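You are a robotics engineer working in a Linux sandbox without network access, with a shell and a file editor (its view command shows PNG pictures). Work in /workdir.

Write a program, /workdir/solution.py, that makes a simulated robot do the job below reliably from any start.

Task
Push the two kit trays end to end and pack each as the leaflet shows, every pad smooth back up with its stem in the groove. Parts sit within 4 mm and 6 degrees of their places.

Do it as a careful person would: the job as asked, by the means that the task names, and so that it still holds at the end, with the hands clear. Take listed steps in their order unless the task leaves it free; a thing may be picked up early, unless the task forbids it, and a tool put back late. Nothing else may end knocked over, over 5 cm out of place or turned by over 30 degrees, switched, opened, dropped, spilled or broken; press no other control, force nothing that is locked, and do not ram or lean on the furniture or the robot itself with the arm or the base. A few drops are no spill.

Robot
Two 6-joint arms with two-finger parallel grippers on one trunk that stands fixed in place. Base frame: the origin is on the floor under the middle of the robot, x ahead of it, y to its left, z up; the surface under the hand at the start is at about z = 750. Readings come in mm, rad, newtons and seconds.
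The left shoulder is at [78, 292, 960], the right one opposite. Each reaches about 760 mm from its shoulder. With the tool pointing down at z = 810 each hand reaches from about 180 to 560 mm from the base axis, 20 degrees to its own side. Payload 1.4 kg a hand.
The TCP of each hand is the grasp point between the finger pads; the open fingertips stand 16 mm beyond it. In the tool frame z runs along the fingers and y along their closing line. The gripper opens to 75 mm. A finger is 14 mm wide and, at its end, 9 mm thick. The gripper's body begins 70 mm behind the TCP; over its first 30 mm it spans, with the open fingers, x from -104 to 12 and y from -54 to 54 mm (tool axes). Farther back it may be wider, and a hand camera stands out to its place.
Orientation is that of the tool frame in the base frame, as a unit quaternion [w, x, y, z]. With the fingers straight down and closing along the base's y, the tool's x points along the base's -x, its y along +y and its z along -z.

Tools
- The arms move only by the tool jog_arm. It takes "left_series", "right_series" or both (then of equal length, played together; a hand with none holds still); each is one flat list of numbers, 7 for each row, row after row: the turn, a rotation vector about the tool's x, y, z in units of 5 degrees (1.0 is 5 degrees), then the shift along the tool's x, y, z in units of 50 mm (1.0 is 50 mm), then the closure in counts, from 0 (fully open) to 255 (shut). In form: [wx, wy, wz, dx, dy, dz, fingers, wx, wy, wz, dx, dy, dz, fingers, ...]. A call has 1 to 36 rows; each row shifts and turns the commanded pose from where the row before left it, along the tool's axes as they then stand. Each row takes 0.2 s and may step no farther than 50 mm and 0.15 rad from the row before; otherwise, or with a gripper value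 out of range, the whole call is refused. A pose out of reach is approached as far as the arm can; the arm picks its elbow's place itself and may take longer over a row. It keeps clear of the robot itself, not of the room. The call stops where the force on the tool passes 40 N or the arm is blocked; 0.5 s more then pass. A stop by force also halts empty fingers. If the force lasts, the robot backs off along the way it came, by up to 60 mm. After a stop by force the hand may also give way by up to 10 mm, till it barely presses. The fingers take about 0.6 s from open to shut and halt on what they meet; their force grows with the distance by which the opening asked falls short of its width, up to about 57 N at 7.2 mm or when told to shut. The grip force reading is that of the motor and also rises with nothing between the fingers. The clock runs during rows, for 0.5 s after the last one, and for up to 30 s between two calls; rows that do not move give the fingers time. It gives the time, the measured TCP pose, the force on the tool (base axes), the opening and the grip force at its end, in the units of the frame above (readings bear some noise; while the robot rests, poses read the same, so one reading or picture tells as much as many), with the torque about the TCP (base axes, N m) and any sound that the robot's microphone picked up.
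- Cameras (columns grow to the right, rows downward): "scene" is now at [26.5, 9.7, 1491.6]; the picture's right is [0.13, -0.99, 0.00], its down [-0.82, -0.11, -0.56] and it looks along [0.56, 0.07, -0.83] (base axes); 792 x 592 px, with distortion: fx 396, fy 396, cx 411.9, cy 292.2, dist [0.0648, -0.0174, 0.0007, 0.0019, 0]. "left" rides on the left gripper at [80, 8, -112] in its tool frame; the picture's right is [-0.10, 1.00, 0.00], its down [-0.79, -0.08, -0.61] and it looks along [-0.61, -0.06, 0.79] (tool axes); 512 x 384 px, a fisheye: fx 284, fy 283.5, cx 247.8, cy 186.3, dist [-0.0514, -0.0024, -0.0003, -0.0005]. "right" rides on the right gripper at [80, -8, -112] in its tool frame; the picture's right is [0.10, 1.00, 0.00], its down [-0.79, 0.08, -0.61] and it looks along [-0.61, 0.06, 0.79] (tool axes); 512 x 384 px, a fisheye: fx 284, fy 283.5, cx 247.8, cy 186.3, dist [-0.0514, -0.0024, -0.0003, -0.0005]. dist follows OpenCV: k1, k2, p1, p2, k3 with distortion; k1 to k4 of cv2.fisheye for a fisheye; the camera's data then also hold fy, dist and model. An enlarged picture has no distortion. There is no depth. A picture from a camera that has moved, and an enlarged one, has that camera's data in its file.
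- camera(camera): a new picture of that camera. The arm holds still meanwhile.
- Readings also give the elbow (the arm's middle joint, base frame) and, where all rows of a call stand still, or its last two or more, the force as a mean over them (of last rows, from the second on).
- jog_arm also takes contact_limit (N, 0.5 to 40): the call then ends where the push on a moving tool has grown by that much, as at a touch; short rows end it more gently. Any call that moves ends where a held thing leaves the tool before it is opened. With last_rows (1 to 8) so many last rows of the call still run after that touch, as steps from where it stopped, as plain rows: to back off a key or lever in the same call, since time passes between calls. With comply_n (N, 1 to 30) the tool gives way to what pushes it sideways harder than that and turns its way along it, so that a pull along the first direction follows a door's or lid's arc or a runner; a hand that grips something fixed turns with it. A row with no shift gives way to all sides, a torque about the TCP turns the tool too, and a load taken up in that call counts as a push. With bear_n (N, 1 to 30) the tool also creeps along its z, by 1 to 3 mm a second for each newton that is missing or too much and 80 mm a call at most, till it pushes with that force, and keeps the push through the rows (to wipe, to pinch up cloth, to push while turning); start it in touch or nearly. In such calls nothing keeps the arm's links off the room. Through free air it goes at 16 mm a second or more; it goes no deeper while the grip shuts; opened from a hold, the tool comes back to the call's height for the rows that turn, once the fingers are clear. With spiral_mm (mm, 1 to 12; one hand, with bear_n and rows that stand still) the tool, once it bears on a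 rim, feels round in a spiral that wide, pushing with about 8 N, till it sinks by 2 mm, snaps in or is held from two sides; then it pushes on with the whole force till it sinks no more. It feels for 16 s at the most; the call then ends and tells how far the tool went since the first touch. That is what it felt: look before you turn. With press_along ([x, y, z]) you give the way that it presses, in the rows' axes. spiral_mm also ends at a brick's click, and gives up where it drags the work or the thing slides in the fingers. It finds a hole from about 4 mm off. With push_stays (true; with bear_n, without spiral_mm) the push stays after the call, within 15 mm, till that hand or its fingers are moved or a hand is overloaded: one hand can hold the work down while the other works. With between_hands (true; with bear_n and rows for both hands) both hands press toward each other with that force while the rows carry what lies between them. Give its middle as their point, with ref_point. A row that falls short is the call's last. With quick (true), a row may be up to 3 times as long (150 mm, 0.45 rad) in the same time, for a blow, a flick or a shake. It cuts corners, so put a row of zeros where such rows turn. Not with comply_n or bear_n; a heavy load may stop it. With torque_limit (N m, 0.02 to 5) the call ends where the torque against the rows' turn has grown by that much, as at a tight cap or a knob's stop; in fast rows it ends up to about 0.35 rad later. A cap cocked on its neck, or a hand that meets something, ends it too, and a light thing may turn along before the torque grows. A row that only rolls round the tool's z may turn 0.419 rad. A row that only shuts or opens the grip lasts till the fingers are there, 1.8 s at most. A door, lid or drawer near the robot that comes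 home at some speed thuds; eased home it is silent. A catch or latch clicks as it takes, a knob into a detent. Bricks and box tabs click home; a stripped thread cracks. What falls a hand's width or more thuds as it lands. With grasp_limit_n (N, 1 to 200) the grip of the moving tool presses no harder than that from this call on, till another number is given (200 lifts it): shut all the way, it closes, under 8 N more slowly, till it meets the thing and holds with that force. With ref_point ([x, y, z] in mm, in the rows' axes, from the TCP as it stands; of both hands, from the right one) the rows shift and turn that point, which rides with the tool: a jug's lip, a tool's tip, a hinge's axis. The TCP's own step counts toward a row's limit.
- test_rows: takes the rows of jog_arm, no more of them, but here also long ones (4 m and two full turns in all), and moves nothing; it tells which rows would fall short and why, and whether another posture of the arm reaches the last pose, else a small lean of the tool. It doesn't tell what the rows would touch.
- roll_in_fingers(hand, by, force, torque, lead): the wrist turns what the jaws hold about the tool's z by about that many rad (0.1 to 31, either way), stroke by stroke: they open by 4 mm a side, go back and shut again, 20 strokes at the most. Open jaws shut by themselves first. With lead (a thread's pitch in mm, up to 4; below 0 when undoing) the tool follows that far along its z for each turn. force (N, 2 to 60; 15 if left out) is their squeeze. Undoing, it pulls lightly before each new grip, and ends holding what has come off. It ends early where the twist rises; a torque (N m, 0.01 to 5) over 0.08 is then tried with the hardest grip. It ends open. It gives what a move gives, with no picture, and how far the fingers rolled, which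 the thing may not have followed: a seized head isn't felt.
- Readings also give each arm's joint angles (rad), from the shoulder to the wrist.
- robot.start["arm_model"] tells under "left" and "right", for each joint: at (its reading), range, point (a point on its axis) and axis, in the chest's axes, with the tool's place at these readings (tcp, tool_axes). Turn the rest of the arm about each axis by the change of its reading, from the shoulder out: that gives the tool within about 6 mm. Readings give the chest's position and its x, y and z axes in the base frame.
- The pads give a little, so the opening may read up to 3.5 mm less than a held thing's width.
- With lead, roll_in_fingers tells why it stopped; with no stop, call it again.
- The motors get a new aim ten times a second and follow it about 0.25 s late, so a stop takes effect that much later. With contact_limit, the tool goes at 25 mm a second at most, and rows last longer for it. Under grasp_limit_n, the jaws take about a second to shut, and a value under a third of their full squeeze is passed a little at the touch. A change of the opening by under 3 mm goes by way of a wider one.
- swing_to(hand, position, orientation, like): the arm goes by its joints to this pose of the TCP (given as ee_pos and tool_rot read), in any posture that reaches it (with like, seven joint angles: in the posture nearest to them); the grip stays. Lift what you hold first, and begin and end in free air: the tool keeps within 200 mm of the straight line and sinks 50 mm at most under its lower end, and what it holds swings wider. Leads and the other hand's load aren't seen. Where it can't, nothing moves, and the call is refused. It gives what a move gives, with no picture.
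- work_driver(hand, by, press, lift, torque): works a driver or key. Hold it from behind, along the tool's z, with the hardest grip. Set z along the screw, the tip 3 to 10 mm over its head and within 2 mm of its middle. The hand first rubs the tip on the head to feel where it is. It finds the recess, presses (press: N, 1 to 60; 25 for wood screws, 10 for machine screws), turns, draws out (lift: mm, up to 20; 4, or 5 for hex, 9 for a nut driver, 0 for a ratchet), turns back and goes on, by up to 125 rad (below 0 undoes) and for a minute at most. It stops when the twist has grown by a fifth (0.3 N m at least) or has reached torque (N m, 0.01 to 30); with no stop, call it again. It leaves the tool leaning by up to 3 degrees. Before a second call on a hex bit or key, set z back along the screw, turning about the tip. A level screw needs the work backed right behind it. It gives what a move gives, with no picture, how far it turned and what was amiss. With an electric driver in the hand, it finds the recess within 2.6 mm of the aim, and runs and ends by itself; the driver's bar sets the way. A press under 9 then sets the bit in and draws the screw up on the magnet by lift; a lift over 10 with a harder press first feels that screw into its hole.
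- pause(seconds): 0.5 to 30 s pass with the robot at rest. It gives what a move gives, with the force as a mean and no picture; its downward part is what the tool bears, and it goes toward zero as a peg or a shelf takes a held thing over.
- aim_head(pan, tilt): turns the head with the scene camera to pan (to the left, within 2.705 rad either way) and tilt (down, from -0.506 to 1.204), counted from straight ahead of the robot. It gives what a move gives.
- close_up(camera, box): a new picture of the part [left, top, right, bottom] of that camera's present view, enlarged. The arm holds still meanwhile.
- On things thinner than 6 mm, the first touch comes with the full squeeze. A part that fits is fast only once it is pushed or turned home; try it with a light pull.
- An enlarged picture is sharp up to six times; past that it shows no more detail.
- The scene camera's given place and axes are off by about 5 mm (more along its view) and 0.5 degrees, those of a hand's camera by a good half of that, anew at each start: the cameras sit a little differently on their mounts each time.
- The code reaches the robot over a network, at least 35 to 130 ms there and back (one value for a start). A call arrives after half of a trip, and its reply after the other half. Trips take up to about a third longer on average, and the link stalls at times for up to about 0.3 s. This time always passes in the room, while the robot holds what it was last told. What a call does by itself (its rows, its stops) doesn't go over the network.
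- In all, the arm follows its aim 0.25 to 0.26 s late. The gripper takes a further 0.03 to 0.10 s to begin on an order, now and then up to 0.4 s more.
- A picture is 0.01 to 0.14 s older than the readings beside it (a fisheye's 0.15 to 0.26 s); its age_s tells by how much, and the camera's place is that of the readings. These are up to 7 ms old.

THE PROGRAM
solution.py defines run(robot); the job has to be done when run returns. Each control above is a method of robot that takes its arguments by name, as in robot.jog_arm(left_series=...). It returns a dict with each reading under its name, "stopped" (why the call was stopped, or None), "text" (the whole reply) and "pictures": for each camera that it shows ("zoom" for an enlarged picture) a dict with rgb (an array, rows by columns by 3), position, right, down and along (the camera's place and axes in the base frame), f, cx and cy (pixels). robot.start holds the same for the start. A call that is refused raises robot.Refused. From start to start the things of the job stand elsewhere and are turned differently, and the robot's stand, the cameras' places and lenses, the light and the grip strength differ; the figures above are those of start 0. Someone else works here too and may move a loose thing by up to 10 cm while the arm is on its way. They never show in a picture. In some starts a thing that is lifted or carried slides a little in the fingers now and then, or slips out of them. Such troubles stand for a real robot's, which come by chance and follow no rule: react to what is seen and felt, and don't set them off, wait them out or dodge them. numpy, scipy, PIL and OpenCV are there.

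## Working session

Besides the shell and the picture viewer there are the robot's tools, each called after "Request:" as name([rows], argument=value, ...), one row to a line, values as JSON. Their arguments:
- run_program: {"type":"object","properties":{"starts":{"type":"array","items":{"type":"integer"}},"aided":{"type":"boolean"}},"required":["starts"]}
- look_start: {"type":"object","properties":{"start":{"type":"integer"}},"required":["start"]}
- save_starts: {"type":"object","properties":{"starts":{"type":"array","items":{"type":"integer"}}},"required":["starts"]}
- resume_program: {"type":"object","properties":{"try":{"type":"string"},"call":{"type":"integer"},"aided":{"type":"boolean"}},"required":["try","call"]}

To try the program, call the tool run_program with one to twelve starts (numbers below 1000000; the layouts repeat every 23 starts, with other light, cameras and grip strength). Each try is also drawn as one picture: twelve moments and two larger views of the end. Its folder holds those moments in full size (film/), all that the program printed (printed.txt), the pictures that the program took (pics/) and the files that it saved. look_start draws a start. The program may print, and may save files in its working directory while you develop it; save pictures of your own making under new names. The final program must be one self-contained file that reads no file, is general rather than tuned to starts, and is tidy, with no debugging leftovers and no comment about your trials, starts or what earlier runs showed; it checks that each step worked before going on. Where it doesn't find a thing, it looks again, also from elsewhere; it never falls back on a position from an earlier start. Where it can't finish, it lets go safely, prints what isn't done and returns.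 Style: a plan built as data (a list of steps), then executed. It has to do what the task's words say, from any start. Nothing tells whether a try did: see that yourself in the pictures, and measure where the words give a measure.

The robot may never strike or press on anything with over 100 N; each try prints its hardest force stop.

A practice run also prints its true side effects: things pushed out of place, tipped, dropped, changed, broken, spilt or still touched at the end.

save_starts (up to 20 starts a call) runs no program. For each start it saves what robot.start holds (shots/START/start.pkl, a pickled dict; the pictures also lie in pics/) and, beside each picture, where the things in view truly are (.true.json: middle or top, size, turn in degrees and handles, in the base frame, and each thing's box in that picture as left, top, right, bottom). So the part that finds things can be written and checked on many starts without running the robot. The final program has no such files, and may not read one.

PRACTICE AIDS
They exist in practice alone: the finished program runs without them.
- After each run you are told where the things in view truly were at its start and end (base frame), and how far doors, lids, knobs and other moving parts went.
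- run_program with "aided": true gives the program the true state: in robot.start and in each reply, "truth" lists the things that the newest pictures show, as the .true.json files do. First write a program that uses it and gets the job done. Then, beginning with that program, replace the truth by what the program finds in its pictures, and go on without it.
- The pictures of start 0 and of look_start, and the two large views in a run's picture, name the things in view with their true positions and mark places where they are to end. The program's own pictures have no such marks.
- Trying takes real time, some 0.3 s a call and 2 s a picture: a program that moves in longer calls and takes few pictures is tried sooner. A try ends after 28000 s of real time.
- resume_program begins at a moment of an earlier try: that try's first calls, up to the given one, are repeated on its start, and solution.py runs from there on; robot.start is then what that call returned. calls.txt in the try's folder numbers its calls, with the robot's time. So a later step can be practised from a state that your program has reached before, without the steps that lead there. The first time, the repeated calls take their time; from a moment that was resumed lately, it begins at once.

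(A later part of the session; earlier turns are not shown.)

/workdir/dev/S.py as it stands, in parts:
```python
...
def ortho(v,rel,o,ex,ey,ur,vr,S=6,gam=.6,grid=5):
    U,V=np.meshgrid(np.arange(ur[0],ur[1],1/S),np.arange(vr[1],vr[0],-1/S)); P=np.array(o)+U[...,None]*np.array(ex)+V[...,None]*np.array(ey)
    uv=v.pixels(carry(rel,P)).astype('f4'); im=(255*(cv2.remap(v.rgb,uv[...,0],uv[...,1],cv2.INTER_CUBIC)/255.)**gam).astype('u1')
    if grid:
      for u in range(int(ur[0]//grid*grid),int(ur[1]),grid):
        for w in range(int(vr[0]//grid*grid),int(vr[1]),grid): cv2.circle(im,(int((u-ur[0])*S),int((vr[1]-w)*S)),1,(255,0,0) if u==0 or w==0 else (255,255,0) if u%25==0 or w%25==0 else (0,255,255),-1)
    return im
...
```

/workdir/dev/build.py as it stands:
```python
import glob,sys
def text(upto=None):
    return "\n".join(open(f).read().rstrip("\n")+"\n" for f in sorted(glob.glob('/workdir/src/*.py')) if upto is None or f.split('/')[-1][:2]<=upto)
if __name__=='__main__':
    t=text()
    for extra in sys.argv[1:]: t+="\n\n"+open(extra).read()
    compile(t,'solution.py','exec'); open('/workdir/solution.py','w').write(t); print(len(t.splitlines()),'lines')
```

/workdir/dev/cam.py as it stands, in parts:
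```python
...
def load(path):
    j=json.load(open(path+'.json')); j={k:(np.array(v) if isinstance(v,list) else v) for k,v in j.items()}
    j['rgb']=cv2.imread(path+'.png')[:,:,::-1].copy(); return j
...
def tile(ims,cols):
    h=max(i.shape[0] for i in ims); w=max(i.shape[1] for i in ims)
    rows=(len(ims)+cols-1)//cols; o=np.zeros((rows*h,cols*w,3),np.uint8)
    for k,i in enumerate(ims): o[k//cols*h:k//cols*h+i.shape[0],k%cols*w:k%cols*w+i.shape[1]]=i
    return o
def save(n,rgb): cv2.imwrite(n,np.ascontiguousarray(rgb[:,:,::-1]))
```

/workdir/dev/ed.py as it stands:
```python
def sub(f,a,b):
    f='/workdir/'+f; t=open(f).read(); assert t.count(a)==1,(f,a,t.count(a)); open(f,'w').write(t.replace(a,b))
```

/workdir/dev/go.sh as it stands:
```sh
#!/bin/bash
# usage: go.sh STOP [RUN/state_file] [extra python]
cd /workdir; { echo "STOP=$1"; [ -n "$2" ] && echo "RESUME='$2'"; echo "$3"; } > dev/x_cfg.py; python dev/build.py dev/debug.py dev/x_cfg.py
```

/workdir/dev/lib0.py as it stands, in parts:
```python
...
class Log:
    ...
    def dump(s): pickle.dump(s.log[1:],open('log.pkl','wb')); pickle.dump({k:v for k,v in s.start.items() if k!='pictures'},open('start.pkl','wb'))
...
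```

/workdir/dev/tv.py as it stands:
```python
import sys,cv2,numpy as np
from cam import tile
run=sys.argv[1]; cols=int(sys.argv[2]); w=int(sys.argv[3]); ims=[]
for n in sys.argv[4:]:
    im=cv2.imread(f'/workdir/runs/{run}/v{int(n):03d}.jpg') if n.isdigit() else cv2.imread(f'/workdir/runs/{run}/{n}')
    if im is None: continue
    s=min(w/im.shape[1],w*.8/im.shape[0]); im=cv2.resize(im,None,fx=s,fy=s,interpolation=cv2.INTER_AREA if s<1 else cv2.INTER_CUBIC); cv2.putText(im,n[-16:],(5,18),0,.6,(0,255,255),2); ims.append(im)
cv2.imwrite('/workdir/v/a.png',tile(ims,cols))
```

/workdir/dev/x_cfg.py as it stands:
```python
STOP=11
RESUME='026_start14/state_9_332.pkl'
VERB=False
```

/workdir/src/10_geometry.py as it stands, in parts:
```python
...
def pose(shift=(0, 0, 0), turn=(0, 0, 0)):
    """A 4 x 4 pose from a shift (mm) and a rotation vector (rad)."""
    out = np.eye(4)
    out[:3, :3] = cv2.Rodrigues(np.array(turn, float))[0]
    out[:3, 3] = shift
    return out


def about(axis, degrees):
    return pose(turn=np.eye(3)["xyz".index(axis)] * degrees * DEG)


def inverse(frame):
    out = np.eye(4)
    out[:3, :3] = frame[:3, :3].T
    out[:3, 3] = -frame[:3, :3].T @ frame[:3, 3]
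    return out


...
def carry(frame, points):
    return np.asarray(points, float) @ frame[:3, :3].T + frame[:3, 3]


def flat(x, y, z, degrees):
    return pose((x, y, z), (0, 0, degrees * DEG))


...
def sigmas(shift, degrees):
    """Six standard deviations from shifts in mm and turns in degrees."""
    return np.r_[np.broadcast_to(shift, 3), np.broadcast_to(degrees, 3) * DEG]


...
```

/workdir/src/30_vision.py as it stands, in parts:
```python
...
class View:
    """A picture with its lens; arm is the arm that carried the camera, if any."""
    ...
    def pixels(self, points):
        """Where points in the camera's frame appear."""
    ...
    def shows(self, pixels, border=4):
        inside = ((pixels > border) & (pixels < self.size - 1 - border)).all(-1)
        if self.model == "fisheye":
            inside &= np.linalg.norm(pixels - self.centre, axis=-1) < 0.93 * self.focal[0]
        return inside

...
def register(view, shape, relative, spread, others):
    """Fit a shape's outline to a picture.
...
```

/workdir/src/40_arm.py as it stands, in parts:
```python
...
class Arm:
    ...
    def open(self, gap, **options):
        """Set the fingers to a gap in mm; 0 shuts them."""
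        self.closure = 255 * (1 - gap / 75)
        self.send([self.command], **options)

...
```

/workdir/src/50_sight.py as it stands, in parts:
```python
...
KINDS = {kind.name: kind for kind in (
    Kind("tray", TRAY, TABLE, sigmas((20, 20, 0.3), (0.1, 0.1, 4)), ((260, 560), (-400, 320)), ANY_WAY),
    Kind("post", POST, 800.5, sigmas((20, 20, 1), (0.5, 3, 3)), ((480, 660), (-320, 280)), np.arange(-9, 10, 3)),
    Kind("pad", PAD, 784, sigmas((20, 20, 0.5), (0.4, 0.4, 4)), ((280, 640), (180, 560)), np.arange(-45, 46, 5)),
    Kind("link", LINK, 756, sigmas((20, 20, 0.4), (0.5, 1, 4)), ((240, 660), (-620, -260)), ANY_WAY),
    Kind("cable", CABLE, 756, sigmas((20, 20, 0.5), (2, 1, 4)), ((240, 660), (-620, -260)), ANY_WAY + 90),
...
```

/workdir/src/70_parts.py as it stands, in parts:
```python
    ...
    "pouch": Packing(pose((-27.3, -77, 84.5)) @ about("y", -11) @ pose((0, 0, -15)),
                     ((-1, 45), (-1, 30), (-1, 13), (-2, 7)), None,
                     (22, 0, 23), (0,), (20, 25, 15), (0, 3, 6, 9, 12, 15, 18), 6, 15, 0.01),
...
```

View /workdir/v/a.png

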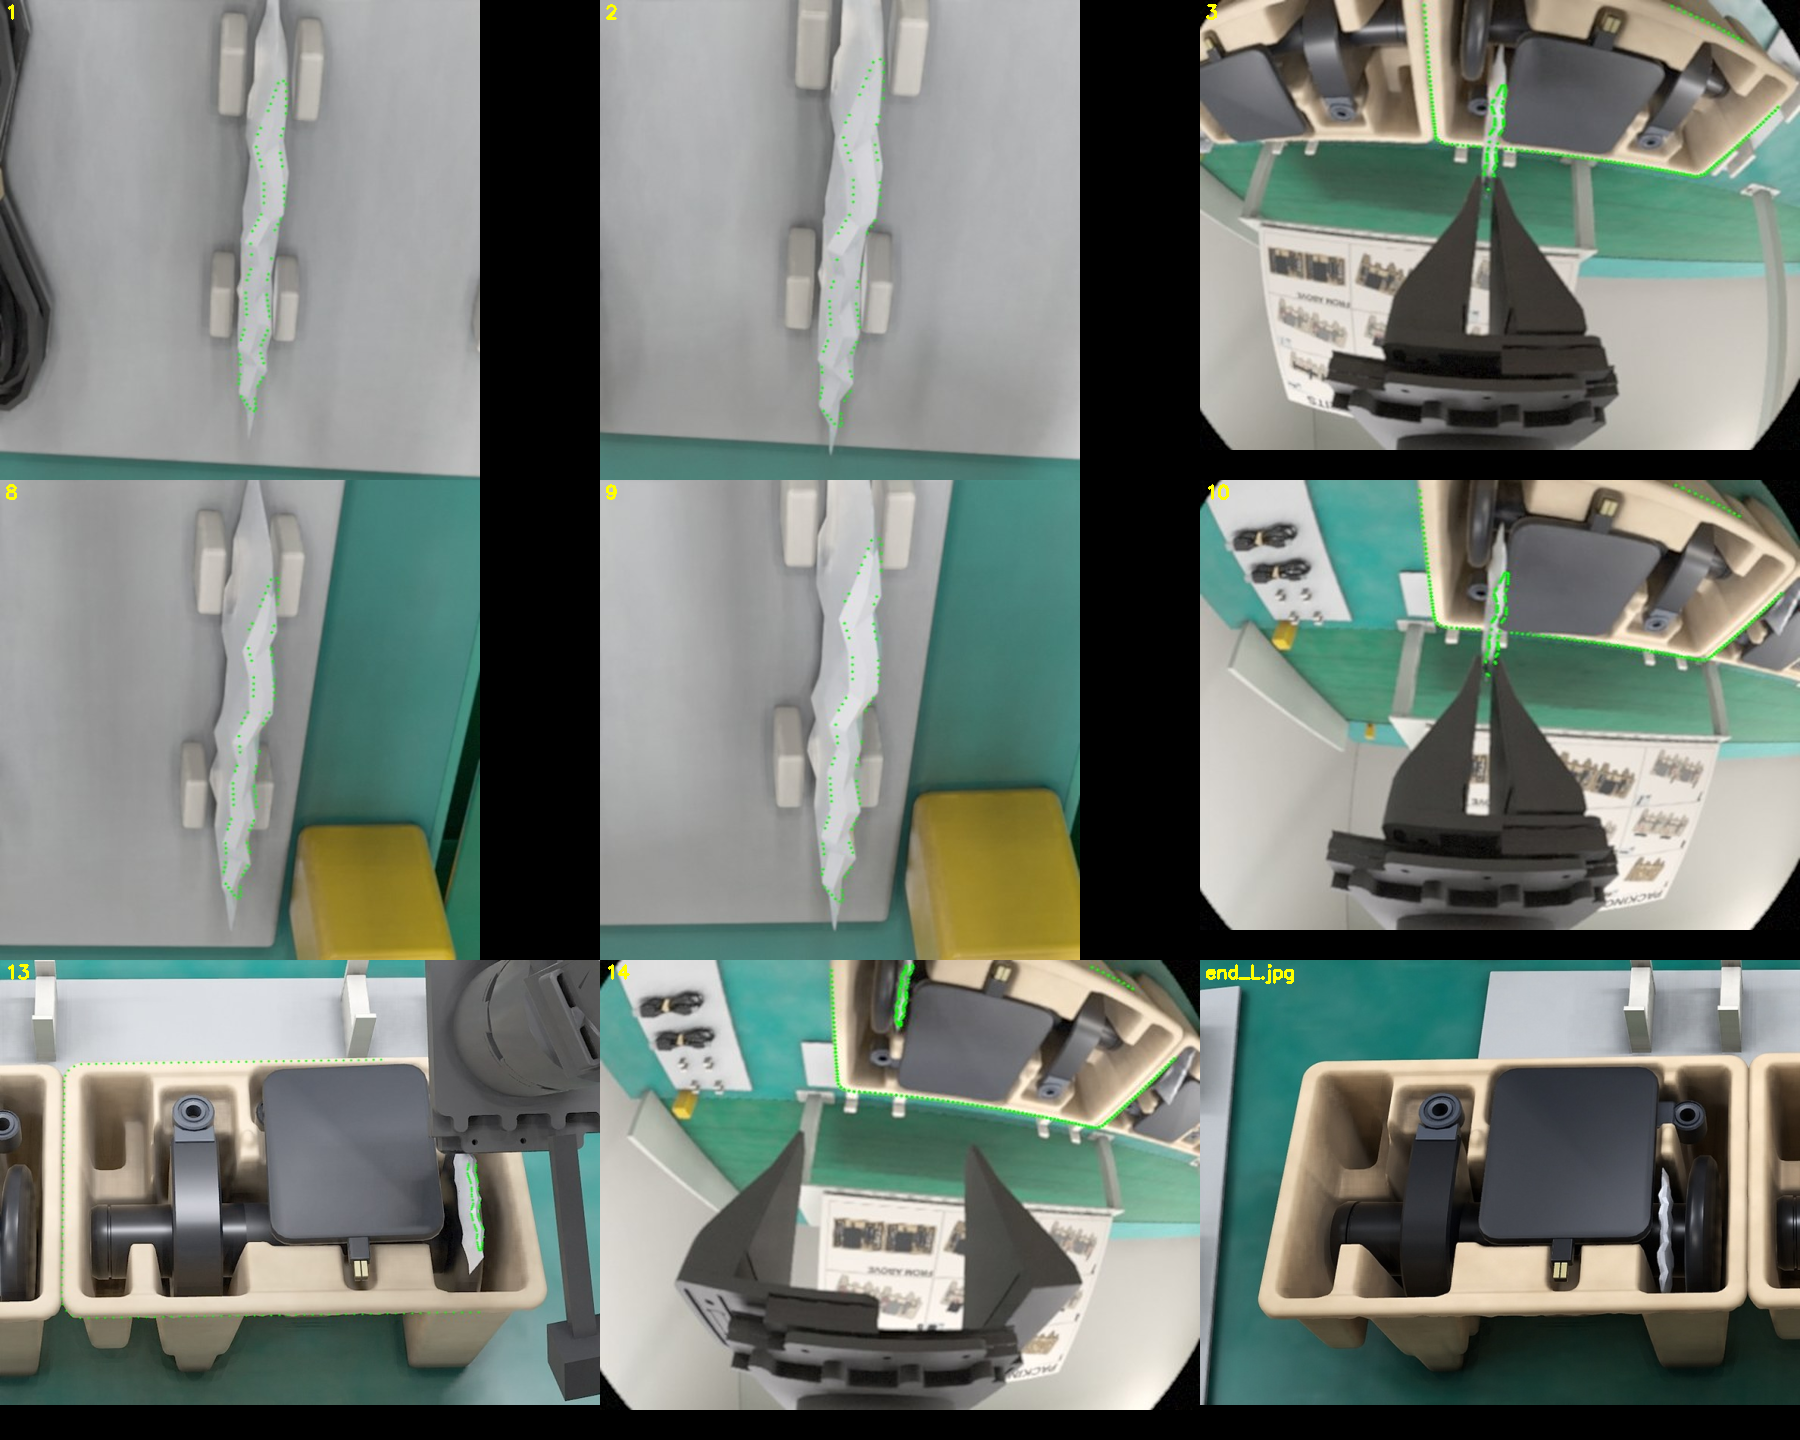

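```bash
cd /workdir/dev; python - <<'E'
from ed import sub
sub('src/70_parts.py','((-1, 45), (-1, 30), (-1, 13), (-2, 7))','((-1, 45), (-1, 30), (-1, 12), (-5.5, 7))')
E
./go.sh 99 026_start14/state_9_332.pkl
```

```text
1508 lines
```

Request:
resume_program(try="026_start14", call=332, aided=true)

```text
start 14: the program ran to its end; ended at 621 s after 72 calls; force stops 0; side effects: kit cable1 is still touched; picture: runs/030_start14/film.png
truly, at the start (base frame, mm): kit post middle [568.0, 99.0, 804.0], turned 0.0 degrees; kit link arm middle [341.0, -391.0, 764.0], turned -90.0 degrees; kit charging pad middle [367.0, 382.0, 788.0], turned -79.0 degrees; kit screw pouch middle [546.0, -399.0, 771.0], turned -92.0 degrees; kit cable bundle middle [439.0, -395.0, 764.0], turned -94.0 degrees; kit tray middle [397.0, -136.0, 801.0], turned -80.0 degrees; kit post middle [568.0, -146.0, 804.0], turned 0.0 degrees; kit link arm middle [389.0, -393.0, 764.0], turned -93.0 degrees; kit charging pad middle [511.0, 402.0, 788.0], turned -84.0 degrees; kit screw pouch middle [596.0, -401.0, 771.0], turned -92.0 degrees; kit cable bundle middle [495.0, -397.0, 764.0], turned -91.0 degrees; kit tray middle [401.0, 154.0, 801.0], turned 90.0 degrees; post rest middle [558.0, -25.0, 775.0], turned -90.0 degrees; pad rest middle [439.0, 392.0, 767.0], turned -82.0 degrees; small parts board middle [461.0, -396.0, 759.0], turned -92.0 degrees; leaflet middle [718.0, -10.0, 1017.0], turned -91.0 degrees
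truly, at the end (base frame, mm): kit post middle [389.0, 151.0, 805.0], turned -1.0 degrees; kit link arm middle [441.0, -123.0, 832.0], turned -89.0 degrees; kit charging pad middle [396.0, 124.0, 849.0], turned -90.0 degrees; kit screw pouch middle [365.0, 72.0, 836.0], turned 1.0 degrees; kit cable bundle middle [205.0, -558.0, 986.0], turned 131.0 degrees; kit tray middle [394.0, -84.0, 801.0], turned -89.0 degrees; kit post middle [393.0, -79.0, 805.0], turned 0.0 degrees; kit link arm middle [436.0, 112.0, 832.0], turned -91.0 degrees; kit charging pad middle [399.0, -112.0, 849.0], turned -91.0 degrees; kit screw pouch middle [369.0, -160.0, 835.0], turned 1.0 degrees; kit cable bundle middle [494.0, -397.0, 764.0], turned -91.0 degrees; kit tray middle [391.0, 151.0, 801.0], turned -89.0 degrees; pad rest middle [439.0, 392.0, 767.0], turned -82.0 degrees; small parts board middle [460.0, -396.0, 759.0], turned -92.0 degrees
1, -0.2]
  v11 s tray 2: True 0.59/0.96 L532 d=[0.3, -0.0, 0.0, 0.0, -0.0, 0.0]
    belief [-28.7 -78.9 156.1] minus truth [-0.4 -0.4 -0.9] yaw -1.0 tilt 90 z [136. 179.]
  settle r x1 [-1.4, 0.2, -1.9, -0.3, 0.4, -0.1]
  v12 r pouch 1: True 0.59/0.62 L63 d=[0.8, -0.4, -0.7, -0.1, -0.7, 0.3]
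  v12 r tray 2: True 0.71/0.83 L584 d=[-0.0, 0.2, -0.4, -0.1, 0.6, -0.1]
  v13 s pouch 1: True 0.80 L61 d=[0.5, 0.0, -0.3, -0.0, -0.5, -0.1]
  v13 s tray 2: True 0.66/0.97 L516 d=[0.2, -0.0, 0.0, 0.0, -0.0, 0.0]
    belief [-28.8 -77.7 127.6] minus truth [ 0.5 -1.2 -1.4] yaw 0.0 tilt 90 z [108. 151.]
  settle r x2 [-0.5, -0.4, -1.2, -0.2, 0.2, 0.1]
  settle r x1 [-0.6, -0.5, 0.7, -0.0, 0.0, 0.0]
  settle r x3 [0.2, 1.0, 0.7, 0.2, -0.1, -0.0]
  release at [1.4, 1.2, 11.4, 0.4, -1.1, -0.3] F [ 1.6 -0.2  0.7] lead [10.4 -9.2 16.1 -5.2  2.6  7. ] bias [ 4.7 -3.6  4.5 -3.6 -1.7  3.7]
  open 10: gap 10.3 force 0.0 hand moved [-0.8, -0.2, -0.4, -0.0, -0.0, -0.0]
  v14 r tray 2: True 0.88 L476 d=[-1.8, 0.8, 3.2, 0.4, 0.2, 0.1]
  v14 r pouch 1: True 0.65 L49 d=[0.6, -0.3, 0.4, 0.3, 0.2, 0.8]
 PACKED pouch 1 off [0.6, -0.2, 0.3, 0.3, 0.2, 0.8] tray [396.3, -86.4, 749.6, -0.0, 0.2, -0.5]
    belief [-26.7 -77.3  85. ] minus truth [-0.4 -1.8 -0. ] yaw 0.0 tilt 90 z [ 58. 111.]
== 11 pack a cable into the left tray call 388 t 587 real 124
 pick cable 2 right room 32 at [440.5, -399.7, 756.0, 0.3, 0.2, 85.8] grip [-1.9, 1.7, 20.4, 0.0, -20.0, 0.0]
  v15 r cable 2: True 0.62/0.79 L180 d=[-1.5, 2.0, -0.5, -0.4, 0.3, -0.4]
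  v16 r cable 2: True 0.62/0.60 L176 d=[0.3, 0.1, 0.2, -0.0, -0.0, 0.1]
  settle r x3 [0.9, 0.5, 0.1, 0.0, -0.1, -0.1]
  settle r x3 [1.0, 0.3, 0.5, -0.1, -0.2, -0.0]
  open 0: gap 17.4 force 20.4 hand moved [1.3, -0.3, 0.6, -0.1, -0.3, 0.0]
TROUBLE cable 2 is not properly between the fingers (17 mm)
not done pack a cable into the left tray
 TRUE post tray 151.0 [-2.  0. 55.] yaw -2.0 tilt 90 z [  7. 102.]
 TRUE link arm tray -84.0 [ 46.3 -39.8  82. ] yaw -90.0 tilt 0 z [73. 90.]
 TRUE charging pad tray 151.0 [  4.5 -27.1  99. ] yaw -91.0 tilt 0 z [ 95. 103.]
 TRUE screw pouch tray 151.0 [-27.4 -78.5  86. ] yaw 0.0 tilt 90 z [ 64. 108.]
 TRUE post tray -84.0 [-0.9  5.  55. ] yaw -1.0 tilt 90 z [  7. 102.]
 TRUE link arm tray 151.0 [ 44.3 -39.8  82. ] yaw -92.0 tilt 0 z [73. 90.]
 TRUE charging pad tray -84.0 [  4.5 -28.1  99. ] yaw -92.0 tilt 0 z [ 95. 103.]
 TRUE screw pouch tray -84.0 [-26.3 -75.6  85. ] yaw 0.0 tilt 90 z [ 58. 111.]
== end call 404 t 621 real 163
```

```bash
cd /workdir; cat runs/030_start14/printed.txt | cut -c1-200 | head -48; cd dev; python tv.py 030_start14 3 600 15 16 end_R.jpg
```

```text
== 9 pack a pouch into the left tray call 332 t 0 real 0
 pick pouch 2 right room 37 at [544.0, -404.2, 756.0, 0.5, -0.4, -93.8] grip [23.1, 0.0, 40.4, 0.0, -20.0, 0.0]
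  v1 r pouch 2: True 0.55/0.55 L83 d=[-0.3, 0.4, -0.1, 0.1, -0.2, -0.3]
  v2 r pouch 2: True 0.66 L77 d=[-0.2, -1.2, -0.3, 0.0, -0.0, -0.0]
  settle r x1 [-1.4, 0.3, -1.6, -0.1, 0.1, -0.2]
  settle r x3 [-0.7, 0.3, -1.1, -0.0, -0.1, -0.0]
  open 0: gap 5.1 force 17.8 hand moved [2.1, -0.5, 1.3, -0.0, -0.5, -0.1]
  lifted gap 5.1 F [-0.5 -0.5 -2.2] lead [ -0.1 -19.1  -3.9   4.6  -0.6  -0.2] bias [ 1.4 -2.1  2.5 -2.3  4.4 -3.2] band [ 4.2 13.8  5.6  7.5  6.6  5.6]
  v3 r pouch 2: True 0.62/0.64 L64 d=[-0.4, 0.2, -0.3, 0.0, 0.1, -0.2]
  v3 r tray 1: True 0.95 L520 d=[-1.8, 1.0, 0.1, 0.0, 0.2, 0.3]
  v4 s pouch 2: None 0.00 L0 d=[0.0, 0.0, 0.0, 0.0, 0.0, 0.0]
  v4 s tray 1: True 0.79/0.96 L528 d=[0.0, 0.0, -0.0, -0.0, -0.0, 0.0]
    belief [-28.9 -80.2 154.2] minus truth [-3.5 -0.7  0.2] yaw 0.0 tilt 89 z [132. 176.]
  settle r x4 [0.5, 0.7, 1.3, 0.1, -0.0, 0.1]
  v5 r pouch 2: True 0.67 L64 d=[-0.1, 0.0, -0.2, 0.0, -0.1, -0.1]
  v5 r tray 1: True 0.94 L564 d=[0.6, -0.4, 0.8, 0.1, -0.1, -0.0]
  v6 s pouch 2: None 0.00 L0 d=[0.0, 0.0, 0.0, 0.0, 0.0, 0.0]
  v6 s tray 1: True 0.80 L508 d=[-0.0, 0.0, -0.0, -0.0, -0.0, 0.0]
    belief [-28.6 -76.  130.8] minus truth [-3.3 -0.4 -0.2] yaw 0.0 tilt 90 z [109. 153.]
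  settle r x2 [0.4, -0.0, 0.2, 0.1, -0.1, 0.2]
  settle r x1 [-0.1, -0.8, 0.5, -0.0, 0.1, 0.2]
  settle r x1 [0.3, 1.2, 0.1, -0.2, 0.1, 0.0]
  release at [-3.3, -1.3, 6.2, -0.2, 0.3, -0.3] F [4.3 6.7 0.6] lead [ 10.2 -22.1  20.9 -16.6   7.    9.9] bias [ 1.7 -2.2  8.4 -3.  -2.4  5.1]
  open 10: gap 10.4 force 0.0 hand moved [0.0, -0.1, 0.9, 0.4, -0.5, -0.0]
  v7 r tray 1: True 0.95 L528 d=[-0.3, 0.7, -0.3, 0.1, 0.1, 0.0]
  v7 r pouch 2: True 0.62/0.60 L65 d=[-0.2, -1.2, -0.1, 1.4, -0.3, -0.5]
 PACKED pouch 2 off [-0.2, -1.2, -0.1, 1.4, -0.3, -0.5] tray [399.0, 149.3, 750.1, 0.1, 0.1, -0.4]
    belief [-27.5 -78.6  84.3] minus truth [-0.2 -0.1 -1.7] yaw 0.0 tilt 90 z [ 64. 108.]
== 10 pack a pouch into the right tray call 361 t 541 real 62
 pick pouch 1 right room 15 at [594.3, -406.8, 756.0, 0.5, -0.4, -93.7] grip [23.1, -1.8, 40.3, 5.9, -20.0, -1.0]
  v8 r pouch 1: True 0.71 L78 d=[1.1, -1.5, 0.4, -0.1, -0.2, -0.2]
  v9 r pouch 1: True 0.84 L77 d=[0.3, -0.9, -0.0, 0.0, -0.1, -0.2]
  settle r x1 [0.6, 0.0, -2.5, -0.0, 0.1, -0.0]
  settle r x3 [0.1, -0.2, -0.7, -0.0, 0.3, -0.1]
  open 0: gap 5.4 force 19.0 hand moved [0.4, -0.0, -0.4, -0.0, -0.5, 0.2]
  lifted gap 5.4 F [ 6.1 -0.9 -1.7] lead [  0.8 -39.   29.1 -19.9  -2.2  -3.3] bias [  1.5 -16.1  23.5 -20.3  -2.1   0.7] band [ 4.2 16.7  5.3  5.7  7.   5.8]
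  v10 r pouch 1: True 0.53/0.52 L64 d=[0.0, 1.1, -0.2, 0.3, -0.3, -0.5]
  v10 r tray 2: True 0.73/0.90 L476 d=[-4.9, 1.2, 4.0, 0.4, 0.4, 0.6]
  v11 s pouch 1: True 0.49/0.74 L65 d=[-3.1, -0.8, 2.1, -0.1, 2.1, -0.2]
  v11 s tray 2: True 0.59/0.96 L532 d=[0.3, -0.0, 0.0, 0.0, -0.0, 0.0]
    belief [-28.7 -78.9 156.1] minus truth [-0.4 -0.4 -0.9] yaw -1.0 tilt 90 z [136. 179.]
  settle r x1 [-1.4, 0.2, -1.9, -0.3, 0.4, -0.1]
  v12 r pouch 1: True 0.59/0.62 L63 d=[0.8, -0.4, -0.7, -0.1, -0.7, 0.3]
  v12 r tray 2: True 0.71/0.83 L584 d=[-0.0, 0.2, -0.4, -0.1, 0.6, -0.1]
  v13 s pouch 1: True 0.80 L61 d=[0.5, 0.0, -0.3, -0.0, -0.5, -0.1]
  v13 s tray 2: True 0.66/0.97 L516 d=[0.2, -0.0, 0.0, 0.0, -0.0, 0.0]
    belief [-28.8 -77.7 127.6] minus truth [ 0.5 -1.2 -1.4] yaw 0.0 tilt 90 z [108. 151.]
  settle r x2 [-0.5, -0.4, -1.2, -0.2, 0.2, 0.1]
```

View /workdir/v/a.png

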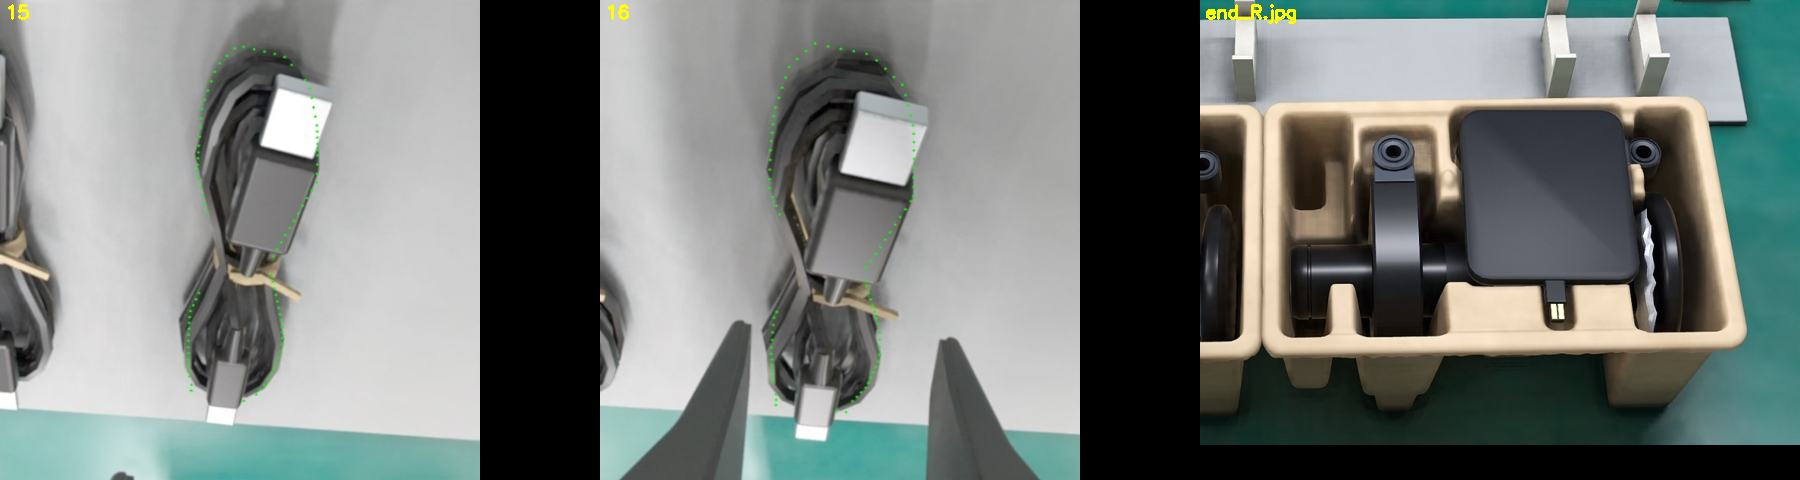

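```bash
cd /workdir
cat dev/f_cab2.py; cat dev/bundle.py | head -60; ls runs/019_start14/pics | head -70 | tr '\n' ' '; ls runs/030_start14/pics | tail -12 | tr '\n' ' '; grep -h "admit cable" runs/*/printed.txt
```

```text
from bundle import *
views,T=pickle.load(open('t1.pkl','rb')); eyes=pickle.load(open('eyes2.pkl','rb'))
V={k:View(load(views[k][0])) for k in (3,4,5,13,14,15,16,20,21,22,23,27,28,29,30)}
A=[(-42,-4),(-41,5),(-37,11),(-28,14),(-20,14),(2,6),(2,-4),(-20,-10),(-28,-11),(-38,-9)]
B=[(2,6),(24,14),(35,12),(42,9),(46,3),(45,-3),(36,-9),(24,-9),(2,-4)]
P={}
for n,L in(('a',A),('b',B)):
    for i,(x,y) in enumerate(L): P[f'{n}x{i}']=x;P[f'{n}y{i}']=y
P.update(z0=1.5,z1=8,px0=15,px1=36,py0=-7,py1=7.5,pz=16,qx0=-36,qx1=-19,qy0=0,qy1=7,qz=14)
def build(**P):
    out=[np.array([(P[f'{n}x{i}'],P[f'{n}y{i}'],z) for i in range(len(L)) for z in(P['z0'],P['z1'])]) for n,L in(('a',A),('b',B))]
    return out+[block((P['px0'],P['px1']),(P['py0'],P['py1']),(8,P['pz'])),block((P['qx0'],P['qx1']),(P['qy0'],P['qy1']),(8,P['qz']))]
und=Shape([block((37,49),(-7,5),(9,14.5)),block((-43,-36),(0,7),(10,13.5)),block((-5,4),(-11,7),(1,15))],'x')
obs=[]
for k,n in((14,'cab0'),(15,'cab0'),(15,'cab1'),(16,'cab1'),(21,'cab0'),(22,'cab1'),(28,'cab0'),(29,'cab1'),(4,'cab0'),(4,'cab1'),(22,'cab0'),(29,'cab0')):
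    r=inverse(eyes[k])@T[n]; obs.append((V[k],r,[(und,r)]))
import bundle as Bd
P,rel,sh=bundle(build,P,obs,'dark',reaches=(12,10,8,6,5,5,4,4),prior=1.2,poseprior=sigmas(.6,.4),step=1,ps=dict(z0=3,z1=3))
print([(round(P[f'ax{i}'],1),round(P[f'ay{i}'],1)) for i in range(len(A))],[(round(P[f'bx{i}'],1),round(P[f'by{i}'],1)) for i in range(len(B))])
show(obs[:9],rel,sh)
ims=[]
for k,x in((16,484),(16,534),(23,484),(23,534),(30,484),(30,534),(5,484),(5,534)):
    f=flat(x,-392 if x==484 else -387,756,7)
    ims.append(ortho(V[k],inverse(eyes[k])@f,(0,0,0),(0,-1,0),(0,0,1),(-42,42),(-10,40),S=6,gam=1))
    ims.append(ortho(V[k],inverse(eyes[k])@f,(0,0,30),(0,-1,0),(1,0,0),(-42,42),(-25,25),S=6,gam=1))
save('../v/b.png',tile(ims,4))
from S import *
def outline_idx(shape,relative,step):
    eye=inverse(relative)[:3,3]; out=[]
    for index,solid in enumerate(shape.solids[:shape.drawn]):
        seen=carry(relative,solid); axis=seen.mean(0)/np.linalg.norm(seen.mean(0)); across=np.cross((0,1,0),axis)
        plane=seen@np.array([across,np.cross(axis,across)]).T/np.maximum(seen@axis,1)[:,None]
        ids=cv2.convexHull((plane*1000).astype('f4'),returnPoints=False)[:,0]; corners=solid[ids]
        sides=np.roll(corners,-1,0)-corners; ends=np.r_[0,np.cumsum(np.linalg.norm(sides,axis=1))]
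        along=np.arange(step/2,ends[-1],step); side=np.searchsorted(ends,along)-1; fr=(along-ends[side])/np.diff(ends)[side]
        point=corners[side]+sides[side]*fr[:,None]; free=np.ones(len(point),bool)
        for other,planes in enumerate(shape.planes):
            if other!=index: free&=np.isinf(crossing(planes,eye,point-eye,.4))
        base=sum(len(s) for s in shape.solids[:index])
        out.append(np.c_[ids[side]+base,np.roll(ids,-1)[side]+base,fr][free])
    o=np.vstack(out); return o[:,0].astype(int),o[:,1].astype(int),o[:,2:]
def bundle(build,P,obs,tone,reaches=(10,8,6,5,4,3,3,3),prior=3,fixed=(),poseprior=sigmas(8,3),step=1.5,mask=None,ps={}):
    names=[n for n in P if n not in fixed]; P0=dict(P); P=dict(P); rel0=[o[1].copy() for o in obs]; rel=[r.copy() for r in rel0]
    n=len(names)
    for reach in reaches:
        shape=Shape(build(**P),tone); V=shape.points
        dV=[(np.vstack(build(**{**P,k:P[k]+.01}))-V)/.01 for k in names]
        rows=[];gaps=[];cons=[];stats=[]
        for m,o in enumerate(obs):
            v=o[0]; i,j,fr=outline_idx(shape,rel[m],step); pts=V[i]*(1-fr)+V[j]*fr; seen=carry(rel[m],pts); px=v.pixels(seen)
            ok=v.shows(px)
            for other,place in (o[2] if len(o)>2 else []):
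                back=inverse(place)
                for planes in other.blockers: ok&=np.isinf(crossing(planes,back[:3,3],seen@back[:3,:3].T,2))
            if mask: ok&=mask(v,px,pts)
            i,j,fr,pts,seen,px=[a[ok] for a in(i,j,fr,pts,seen,px)]
            slope=np.stack([v.pixels(seen+a*.01)-px for a in rel[m][:3,:3].T],2)/.01
            al=np.einsum('nij,nj->ni',slope,V[j]-V[i]); nor=al[:,::-1]*(1,-1)/(np.linalg.norm(al,axis=1,keepdims=True)+1e-9)
            G=np.einsum('ni,nij->nj',nor,slope); gap,con=nearest_edge(v.tone(tone),px,nor,reach)
            R=np.zeros((len(pts),n+6*len(obs)))
            for k in range(n): R[:,k]=(G*(dV[k][i]*(1-fr)+dV[k][j]*fr)).sum(1)
            R[:,n+6*m:n+6*m+6]=np.c_[G,np.cross(pts,G)]; rows.append(R);gaps.append(gap);cons.append(con)
            stats.append(f'{np.median(np.abs(gap)):.2f}/{(np.abs(gap)<1).mean():.2f}')
        R=np.vstack(rows);g=np.concatenate(gaps);c=np.concatenate(cons)
        Li=np.r_[[1/ps.get(k,prior)**2 for k in names],np.tile(1/poseprior**2,len(obs))]
        x0=np.r_[[P[k]-P0[k] for k in names],np.concatenate([to_six(inverse(a)@b) for a,b in zip(rel0,rel)])]; x=np.zeros(len(Li))
        for it in range(5):
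            e=g-R@x; w=np.clip(c/.08,0,1)**2/(1+(e/max(.5,reach/4))**2)**2*.3/max(.5,reach/4)**2
            H=R.T@(R*w[:,None])+np.diag(Li); x=np.linalg.solve(H,R.T@(w*g)-Li*x0)
        for k,d in zip(names,x): P[k]+=d
        rel=[r@from_six(x[n+6*m:n+6*m+6]) for m,r in enumerate(rel)]
    sd=np.sqrt(np.diag(np.linalg.inv(H)))
    print(*stats); print(', '.join(f'{k}={P[k]:.1f}(±{s:.1f})' for k,s in zip(names,sd)))
    return P,rel,Shape(build(**P),tone)
def show(obs,rel,shape,name='a',cols=3,size=512):
    save(f'/workdir/v/{name}.png',tile([cv2.resize(draw(o[0],[(shape,r)]),(size,size*o[0].size[1]//o[0].size[0]),interpolation=cv2.INTER_AREA) for o,r in zip(obs,rel)],cols))
000_left.json 000_left.png 000_right.json 000_right.png 000_scene.json 000_scene.png 005_scene.json 005_scene.png 006_zoom.json 006_zoom.png 007_zoom.json 007_zoom.png 008_zoom.json 008_zoom.png 009_zoom.json 009_zoom.png 010_zoom.json 010_zoom.png 011_zoom.json 011_zoom.png 012_zoom.json 012_zoom.png 013_zoom.json 013_zoom.png 014_zoom.json 014_zoom.png 016_zoom.json 016_zoom.png 017_zoom.json 017_zoom.png 018_zoom.json 018_zoom.png 019_zoom.json 019_zoom.png 020_zoom.json 020_zoom.png 021_zoom.json 021_zoom.png 023_zoom.json 023_zoom.png 024_zoom.json 024_zoom.png 025_zoom.json 025_zoom.png 028_right.json 028_right.png 030_right.json 030_right.png 033_right.json 033_right.png 037_left.json 037_left.png 040_left.json 040_left.png 043_left.json 043_left.png 044_zoom.json 044_zoom.png 045_zoom.json 045_zoom.png 048_left.json 048_left.png 052_zoom.json 052_zoom.png 055_zoom.json 055_zoom.png 057_zoom.json 057_zoom.png 059_left.json 059_left.png 442_right.json 442_right.png 444_zoom.json 444_zoom.png 446_zoom.json 446_zoom.png 457_scene.json 457_scene.png 458_zoom.json 458_zoom.png 459_zoom.json 459_zoom.png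   v14 admit cable0 True [432.0, -401.0, 756.0, 0.1, -0.1, -82.6]
  v15 admit cable1 True [376.4, -406.5, 756.0, 0.1, -0.1, -85.7]
  v14 admit cable 1 True [508.3, -397.1, 756.0, 0.2, 0.2, 90.5]
  v15 admit cable 2 True [449.1, -393.3, 756.0, 0.1, -0.2, -93.4]
  v14 admit cable 1 True [431.7, -400.6, 756.0, 0.0, -0.1, -82.6]
  v15 admit cable 2 True [376.1, -406.3, 756.0, 0.1, -0.2, -85.6]
  v14 admit cable 1 True [516.2, -397.4, 756.0, 0.2, 0.2, 90.6]
  v15 admit cable 2 True [456.6, -393.2, 756.0, 0.1, -0.2, -93.3]
  v14 admit cable 1 True [515.1, -397.6, 756.0, 0.1, 0.2, 90.6]
  v15 admit cable 2 True [458.3, -395.6, 756.0, 0.2, 0.3, 87.0]
```

```bash
cd /workdir/dev; python tv.py 008_start15 6 300 $(cd ../runs/008_start15; ls pics/*.png | sed -n '1,36p')
```

```text
(no output)
```

View /workdir/v/a.png

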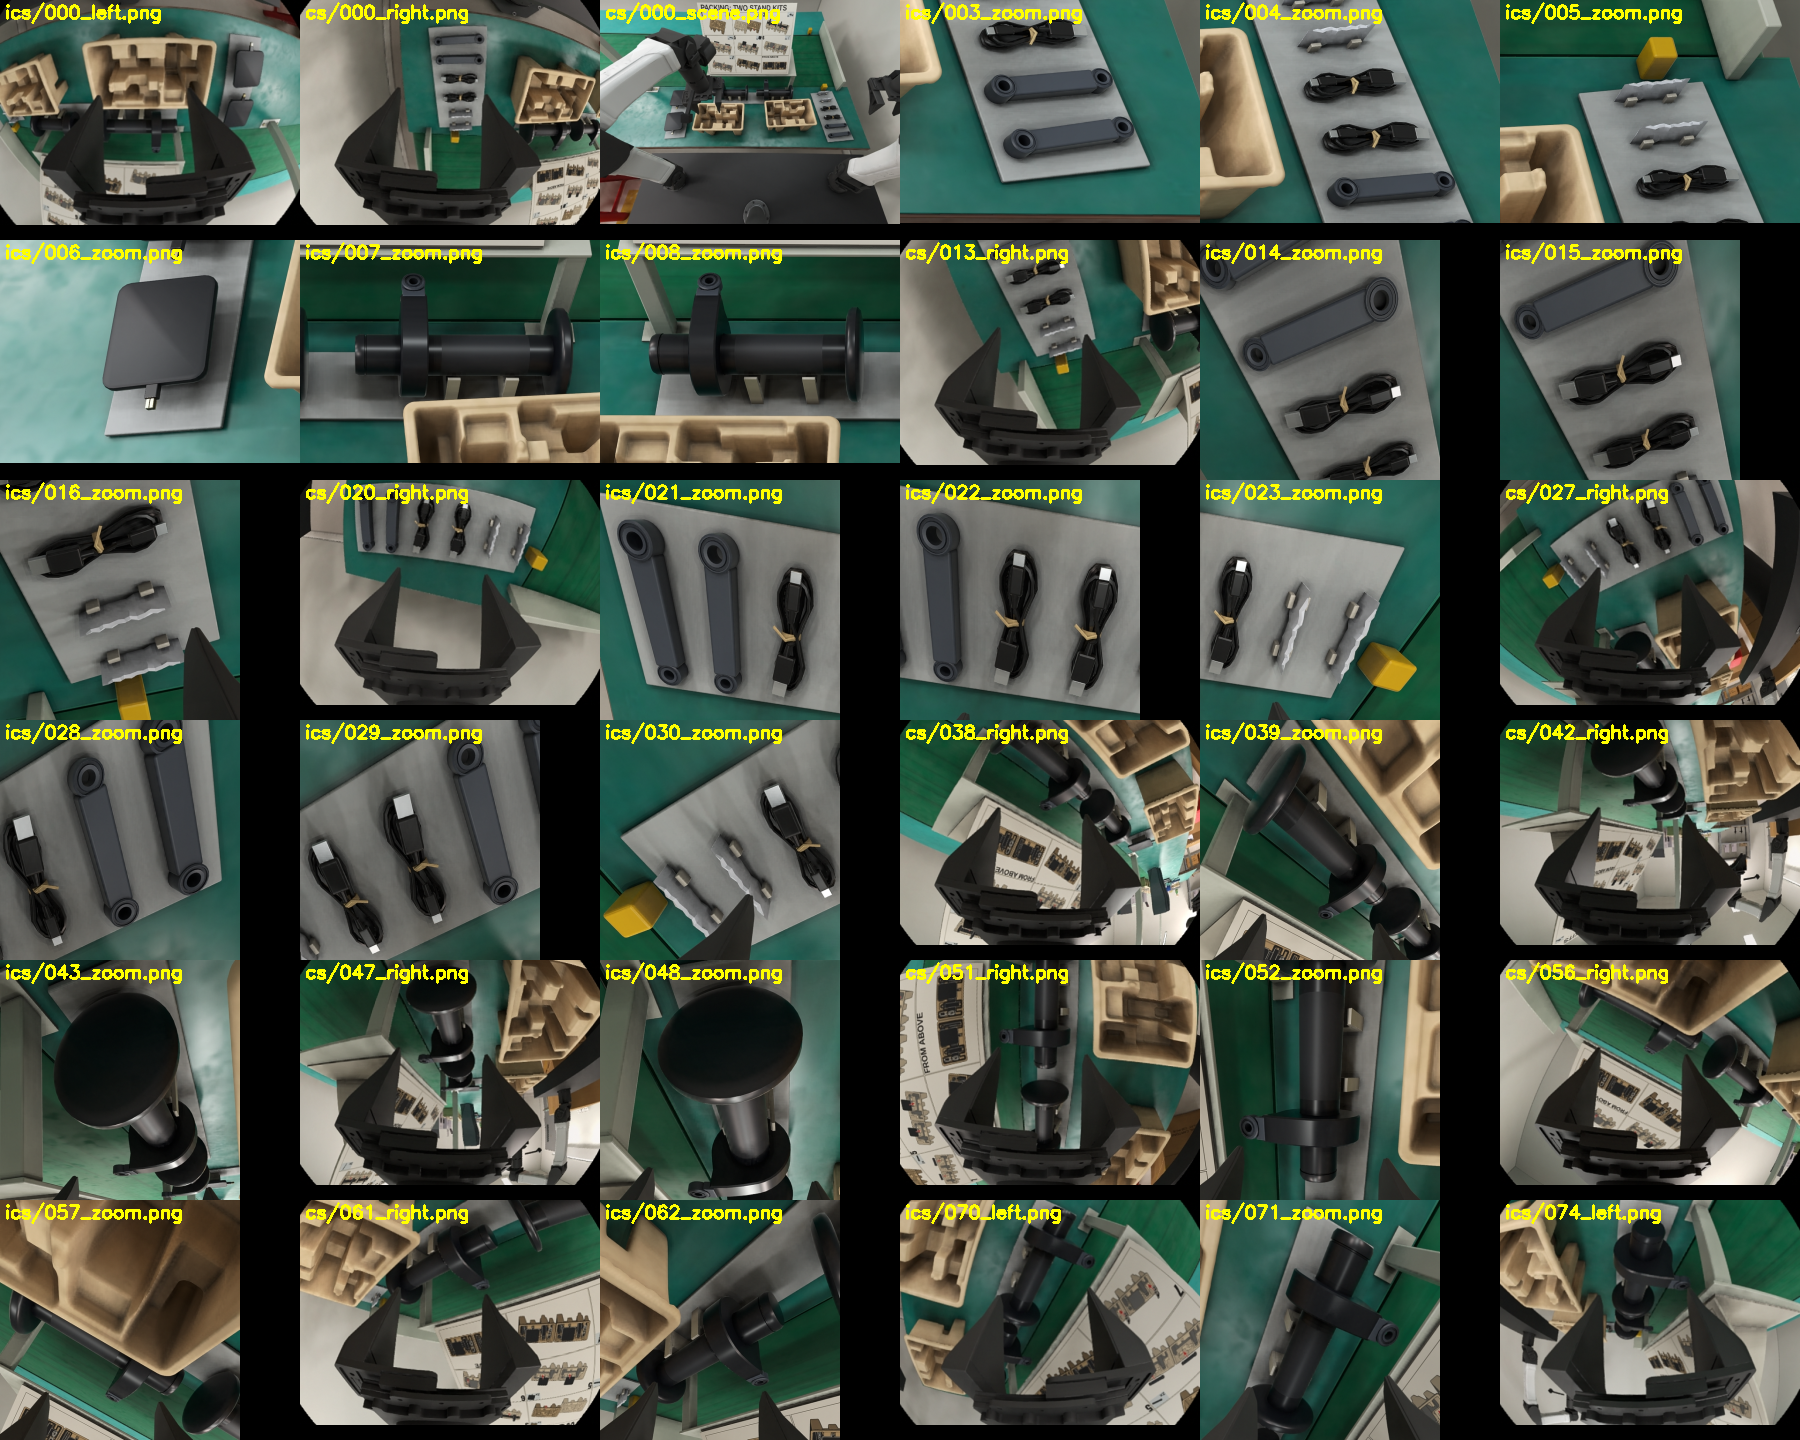

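```bash
cd /workdir/dev; cat > c_ori.py <<'E'
from S import *
import re
def truth(start): return json.load(open(f'../shots/{start}/pics/000_scene.true.json'))['things']
data=[]
for run in sorted(os.listdir('../runs')):
    if not '010'<=run[:3]<='019': continue
    st=int(run.split('start')[1]); T=truth(st)
    for f in sorted(glob.glob(f'../runs/{run}/pics/0[012]*_zoom.png')):
        v=View(load(f[:-4]))
        if abs(v.given[2,3]-1490)>60 or v.focal[0]<2000: continue
        for t in T:
            for kind,nm,mid,dy in (('cable','kit cable bundle',(3.5,1.7,8.5),0),('link','kit link arm',(0,0,8),90),('pouch','kit screw pouch',(0,0,15),0)):
                if t['name']!=nm: continue
                fr=flat(*t['centre'],t['yaw']+dy)@pose(-np.array(mid)); rel=inverse(v.given)@fr; sh=KINDS[kind].shape
                if not v.shows(v.pixels(carry(rel,sh.points)),25).all(): continue
                fit=register(v,sh,rel,np.diag(sigmas(8,1)**2),[]); fit=register(v,sh,fit.pose,np.diag(sigmas(2,(1,1,2))**2),[])
                alt=register(v,sh,fit.pose@pose(sh.middle)@about('z',180)@pose(-sh.middle),np.diag(sigmas(3,(1,1,3))**2),[])
                data.append((kind,run,f,fit.pose,alt.pose,fit.share,alt.share))
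                print(kind,run,f[-12:-4],t['yaw'],'%.2f %.2f'%(fit.share,alt.share))
pickle.dump(data,open('ori.pkl','wb'))
E
python c_ori.py | sort | awk '{printf "%s | ", $0; if(NR%4==0) print ""}'; python - <<'E'
from S import *
D=[d for d in pickle.load(open('ori.pkl','rb')) if d[0]=='cable']
ims=[ortho(View(load(d[2][:-4])),d[3],(0,0,14),(1,0,0),(0,1,0),(-55,60),(-25,25),S=5,gam=.7,grid=5 if i<3 else 0) for i,d in enumerate(D[::2][:18])]
save('../v/a.png',tile(ims,3))
E
```

```text
cable 011_start15 016_zoom -85.0 0.91 0.80 | cable 011_start15 020_zoom -82.0 0.79 0.75 | cable 011_start15 020_zoom -85.0 0.89 0.77 | cable 011_start15 021_zoom -82.0 0.81 0.75 | 
cable 011_start15 021_zoom -85.0 0.92 0.84 | cable 011_start15 025_zoom -82.0 0.82 0.77 | cable 016_start15 017_zoom -85.0 0.87 0.80 | cable 016_start15 020_zoom -82.0 0.82 0.75 | 
cable 016_start15 020_zoom -85.0 0.89 0.78 | cable 016_start15 022_zoom -82.0 0.82 0.76 | cable 016_start15 022_zoom -85.0 0.91 0.78 | cable 016_start15 025_zoom -82.0 0.83 0.70 | 
link 011_start15 016_zoom -81.0 0.96 0.78 | link 011_start15 016_zoom -84.0 0.97 0.80 | link 011_start15 018_zoom -81.0 0.97 0.77 | link 011_start15 018_zoom -84.0 0.99 0.79 | 
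link 011_start15 021_zoom -84.0 0.99 0.78 | link 016_start15 017_zoom -81.0 0.95 0.73 | link 016_start15 017_zoom -84.0 0.96 0.76 | link 016_start15 018_zoom -81.0 0.93 0.73 | 
link 016_start15 018_zoom -84.0 0.98 0.80 | link 016_start15 022_zoom -84.0 0.98 0.79 | pouch 011_start15 020_zoom -83.0 0.99 0.60 | pouch 011_start15 023_zoom -83.0 0.99 0.61 | 
pouch 011_start15 023_zoom -83.0 1.00 0.63 | pouch 011_start15 025_zoom -83.0 0.96 0.65 | pouch 011_start15 025_zoom -83.0 0.99 0.67 | pouch 016_start15 020_zoom -83.0 1.00 0.58 | 
pouch 016_start15 024_zoom -83.0 0.99 0.61 | pouch 016_start15 024_zoom -83.0 1.00 0.64 | pouch 016_start15 025_zoom -83.0 1.00 0.64 | pouch 016_start15 025_zoom -83.0 1.00 0.64 | 
```

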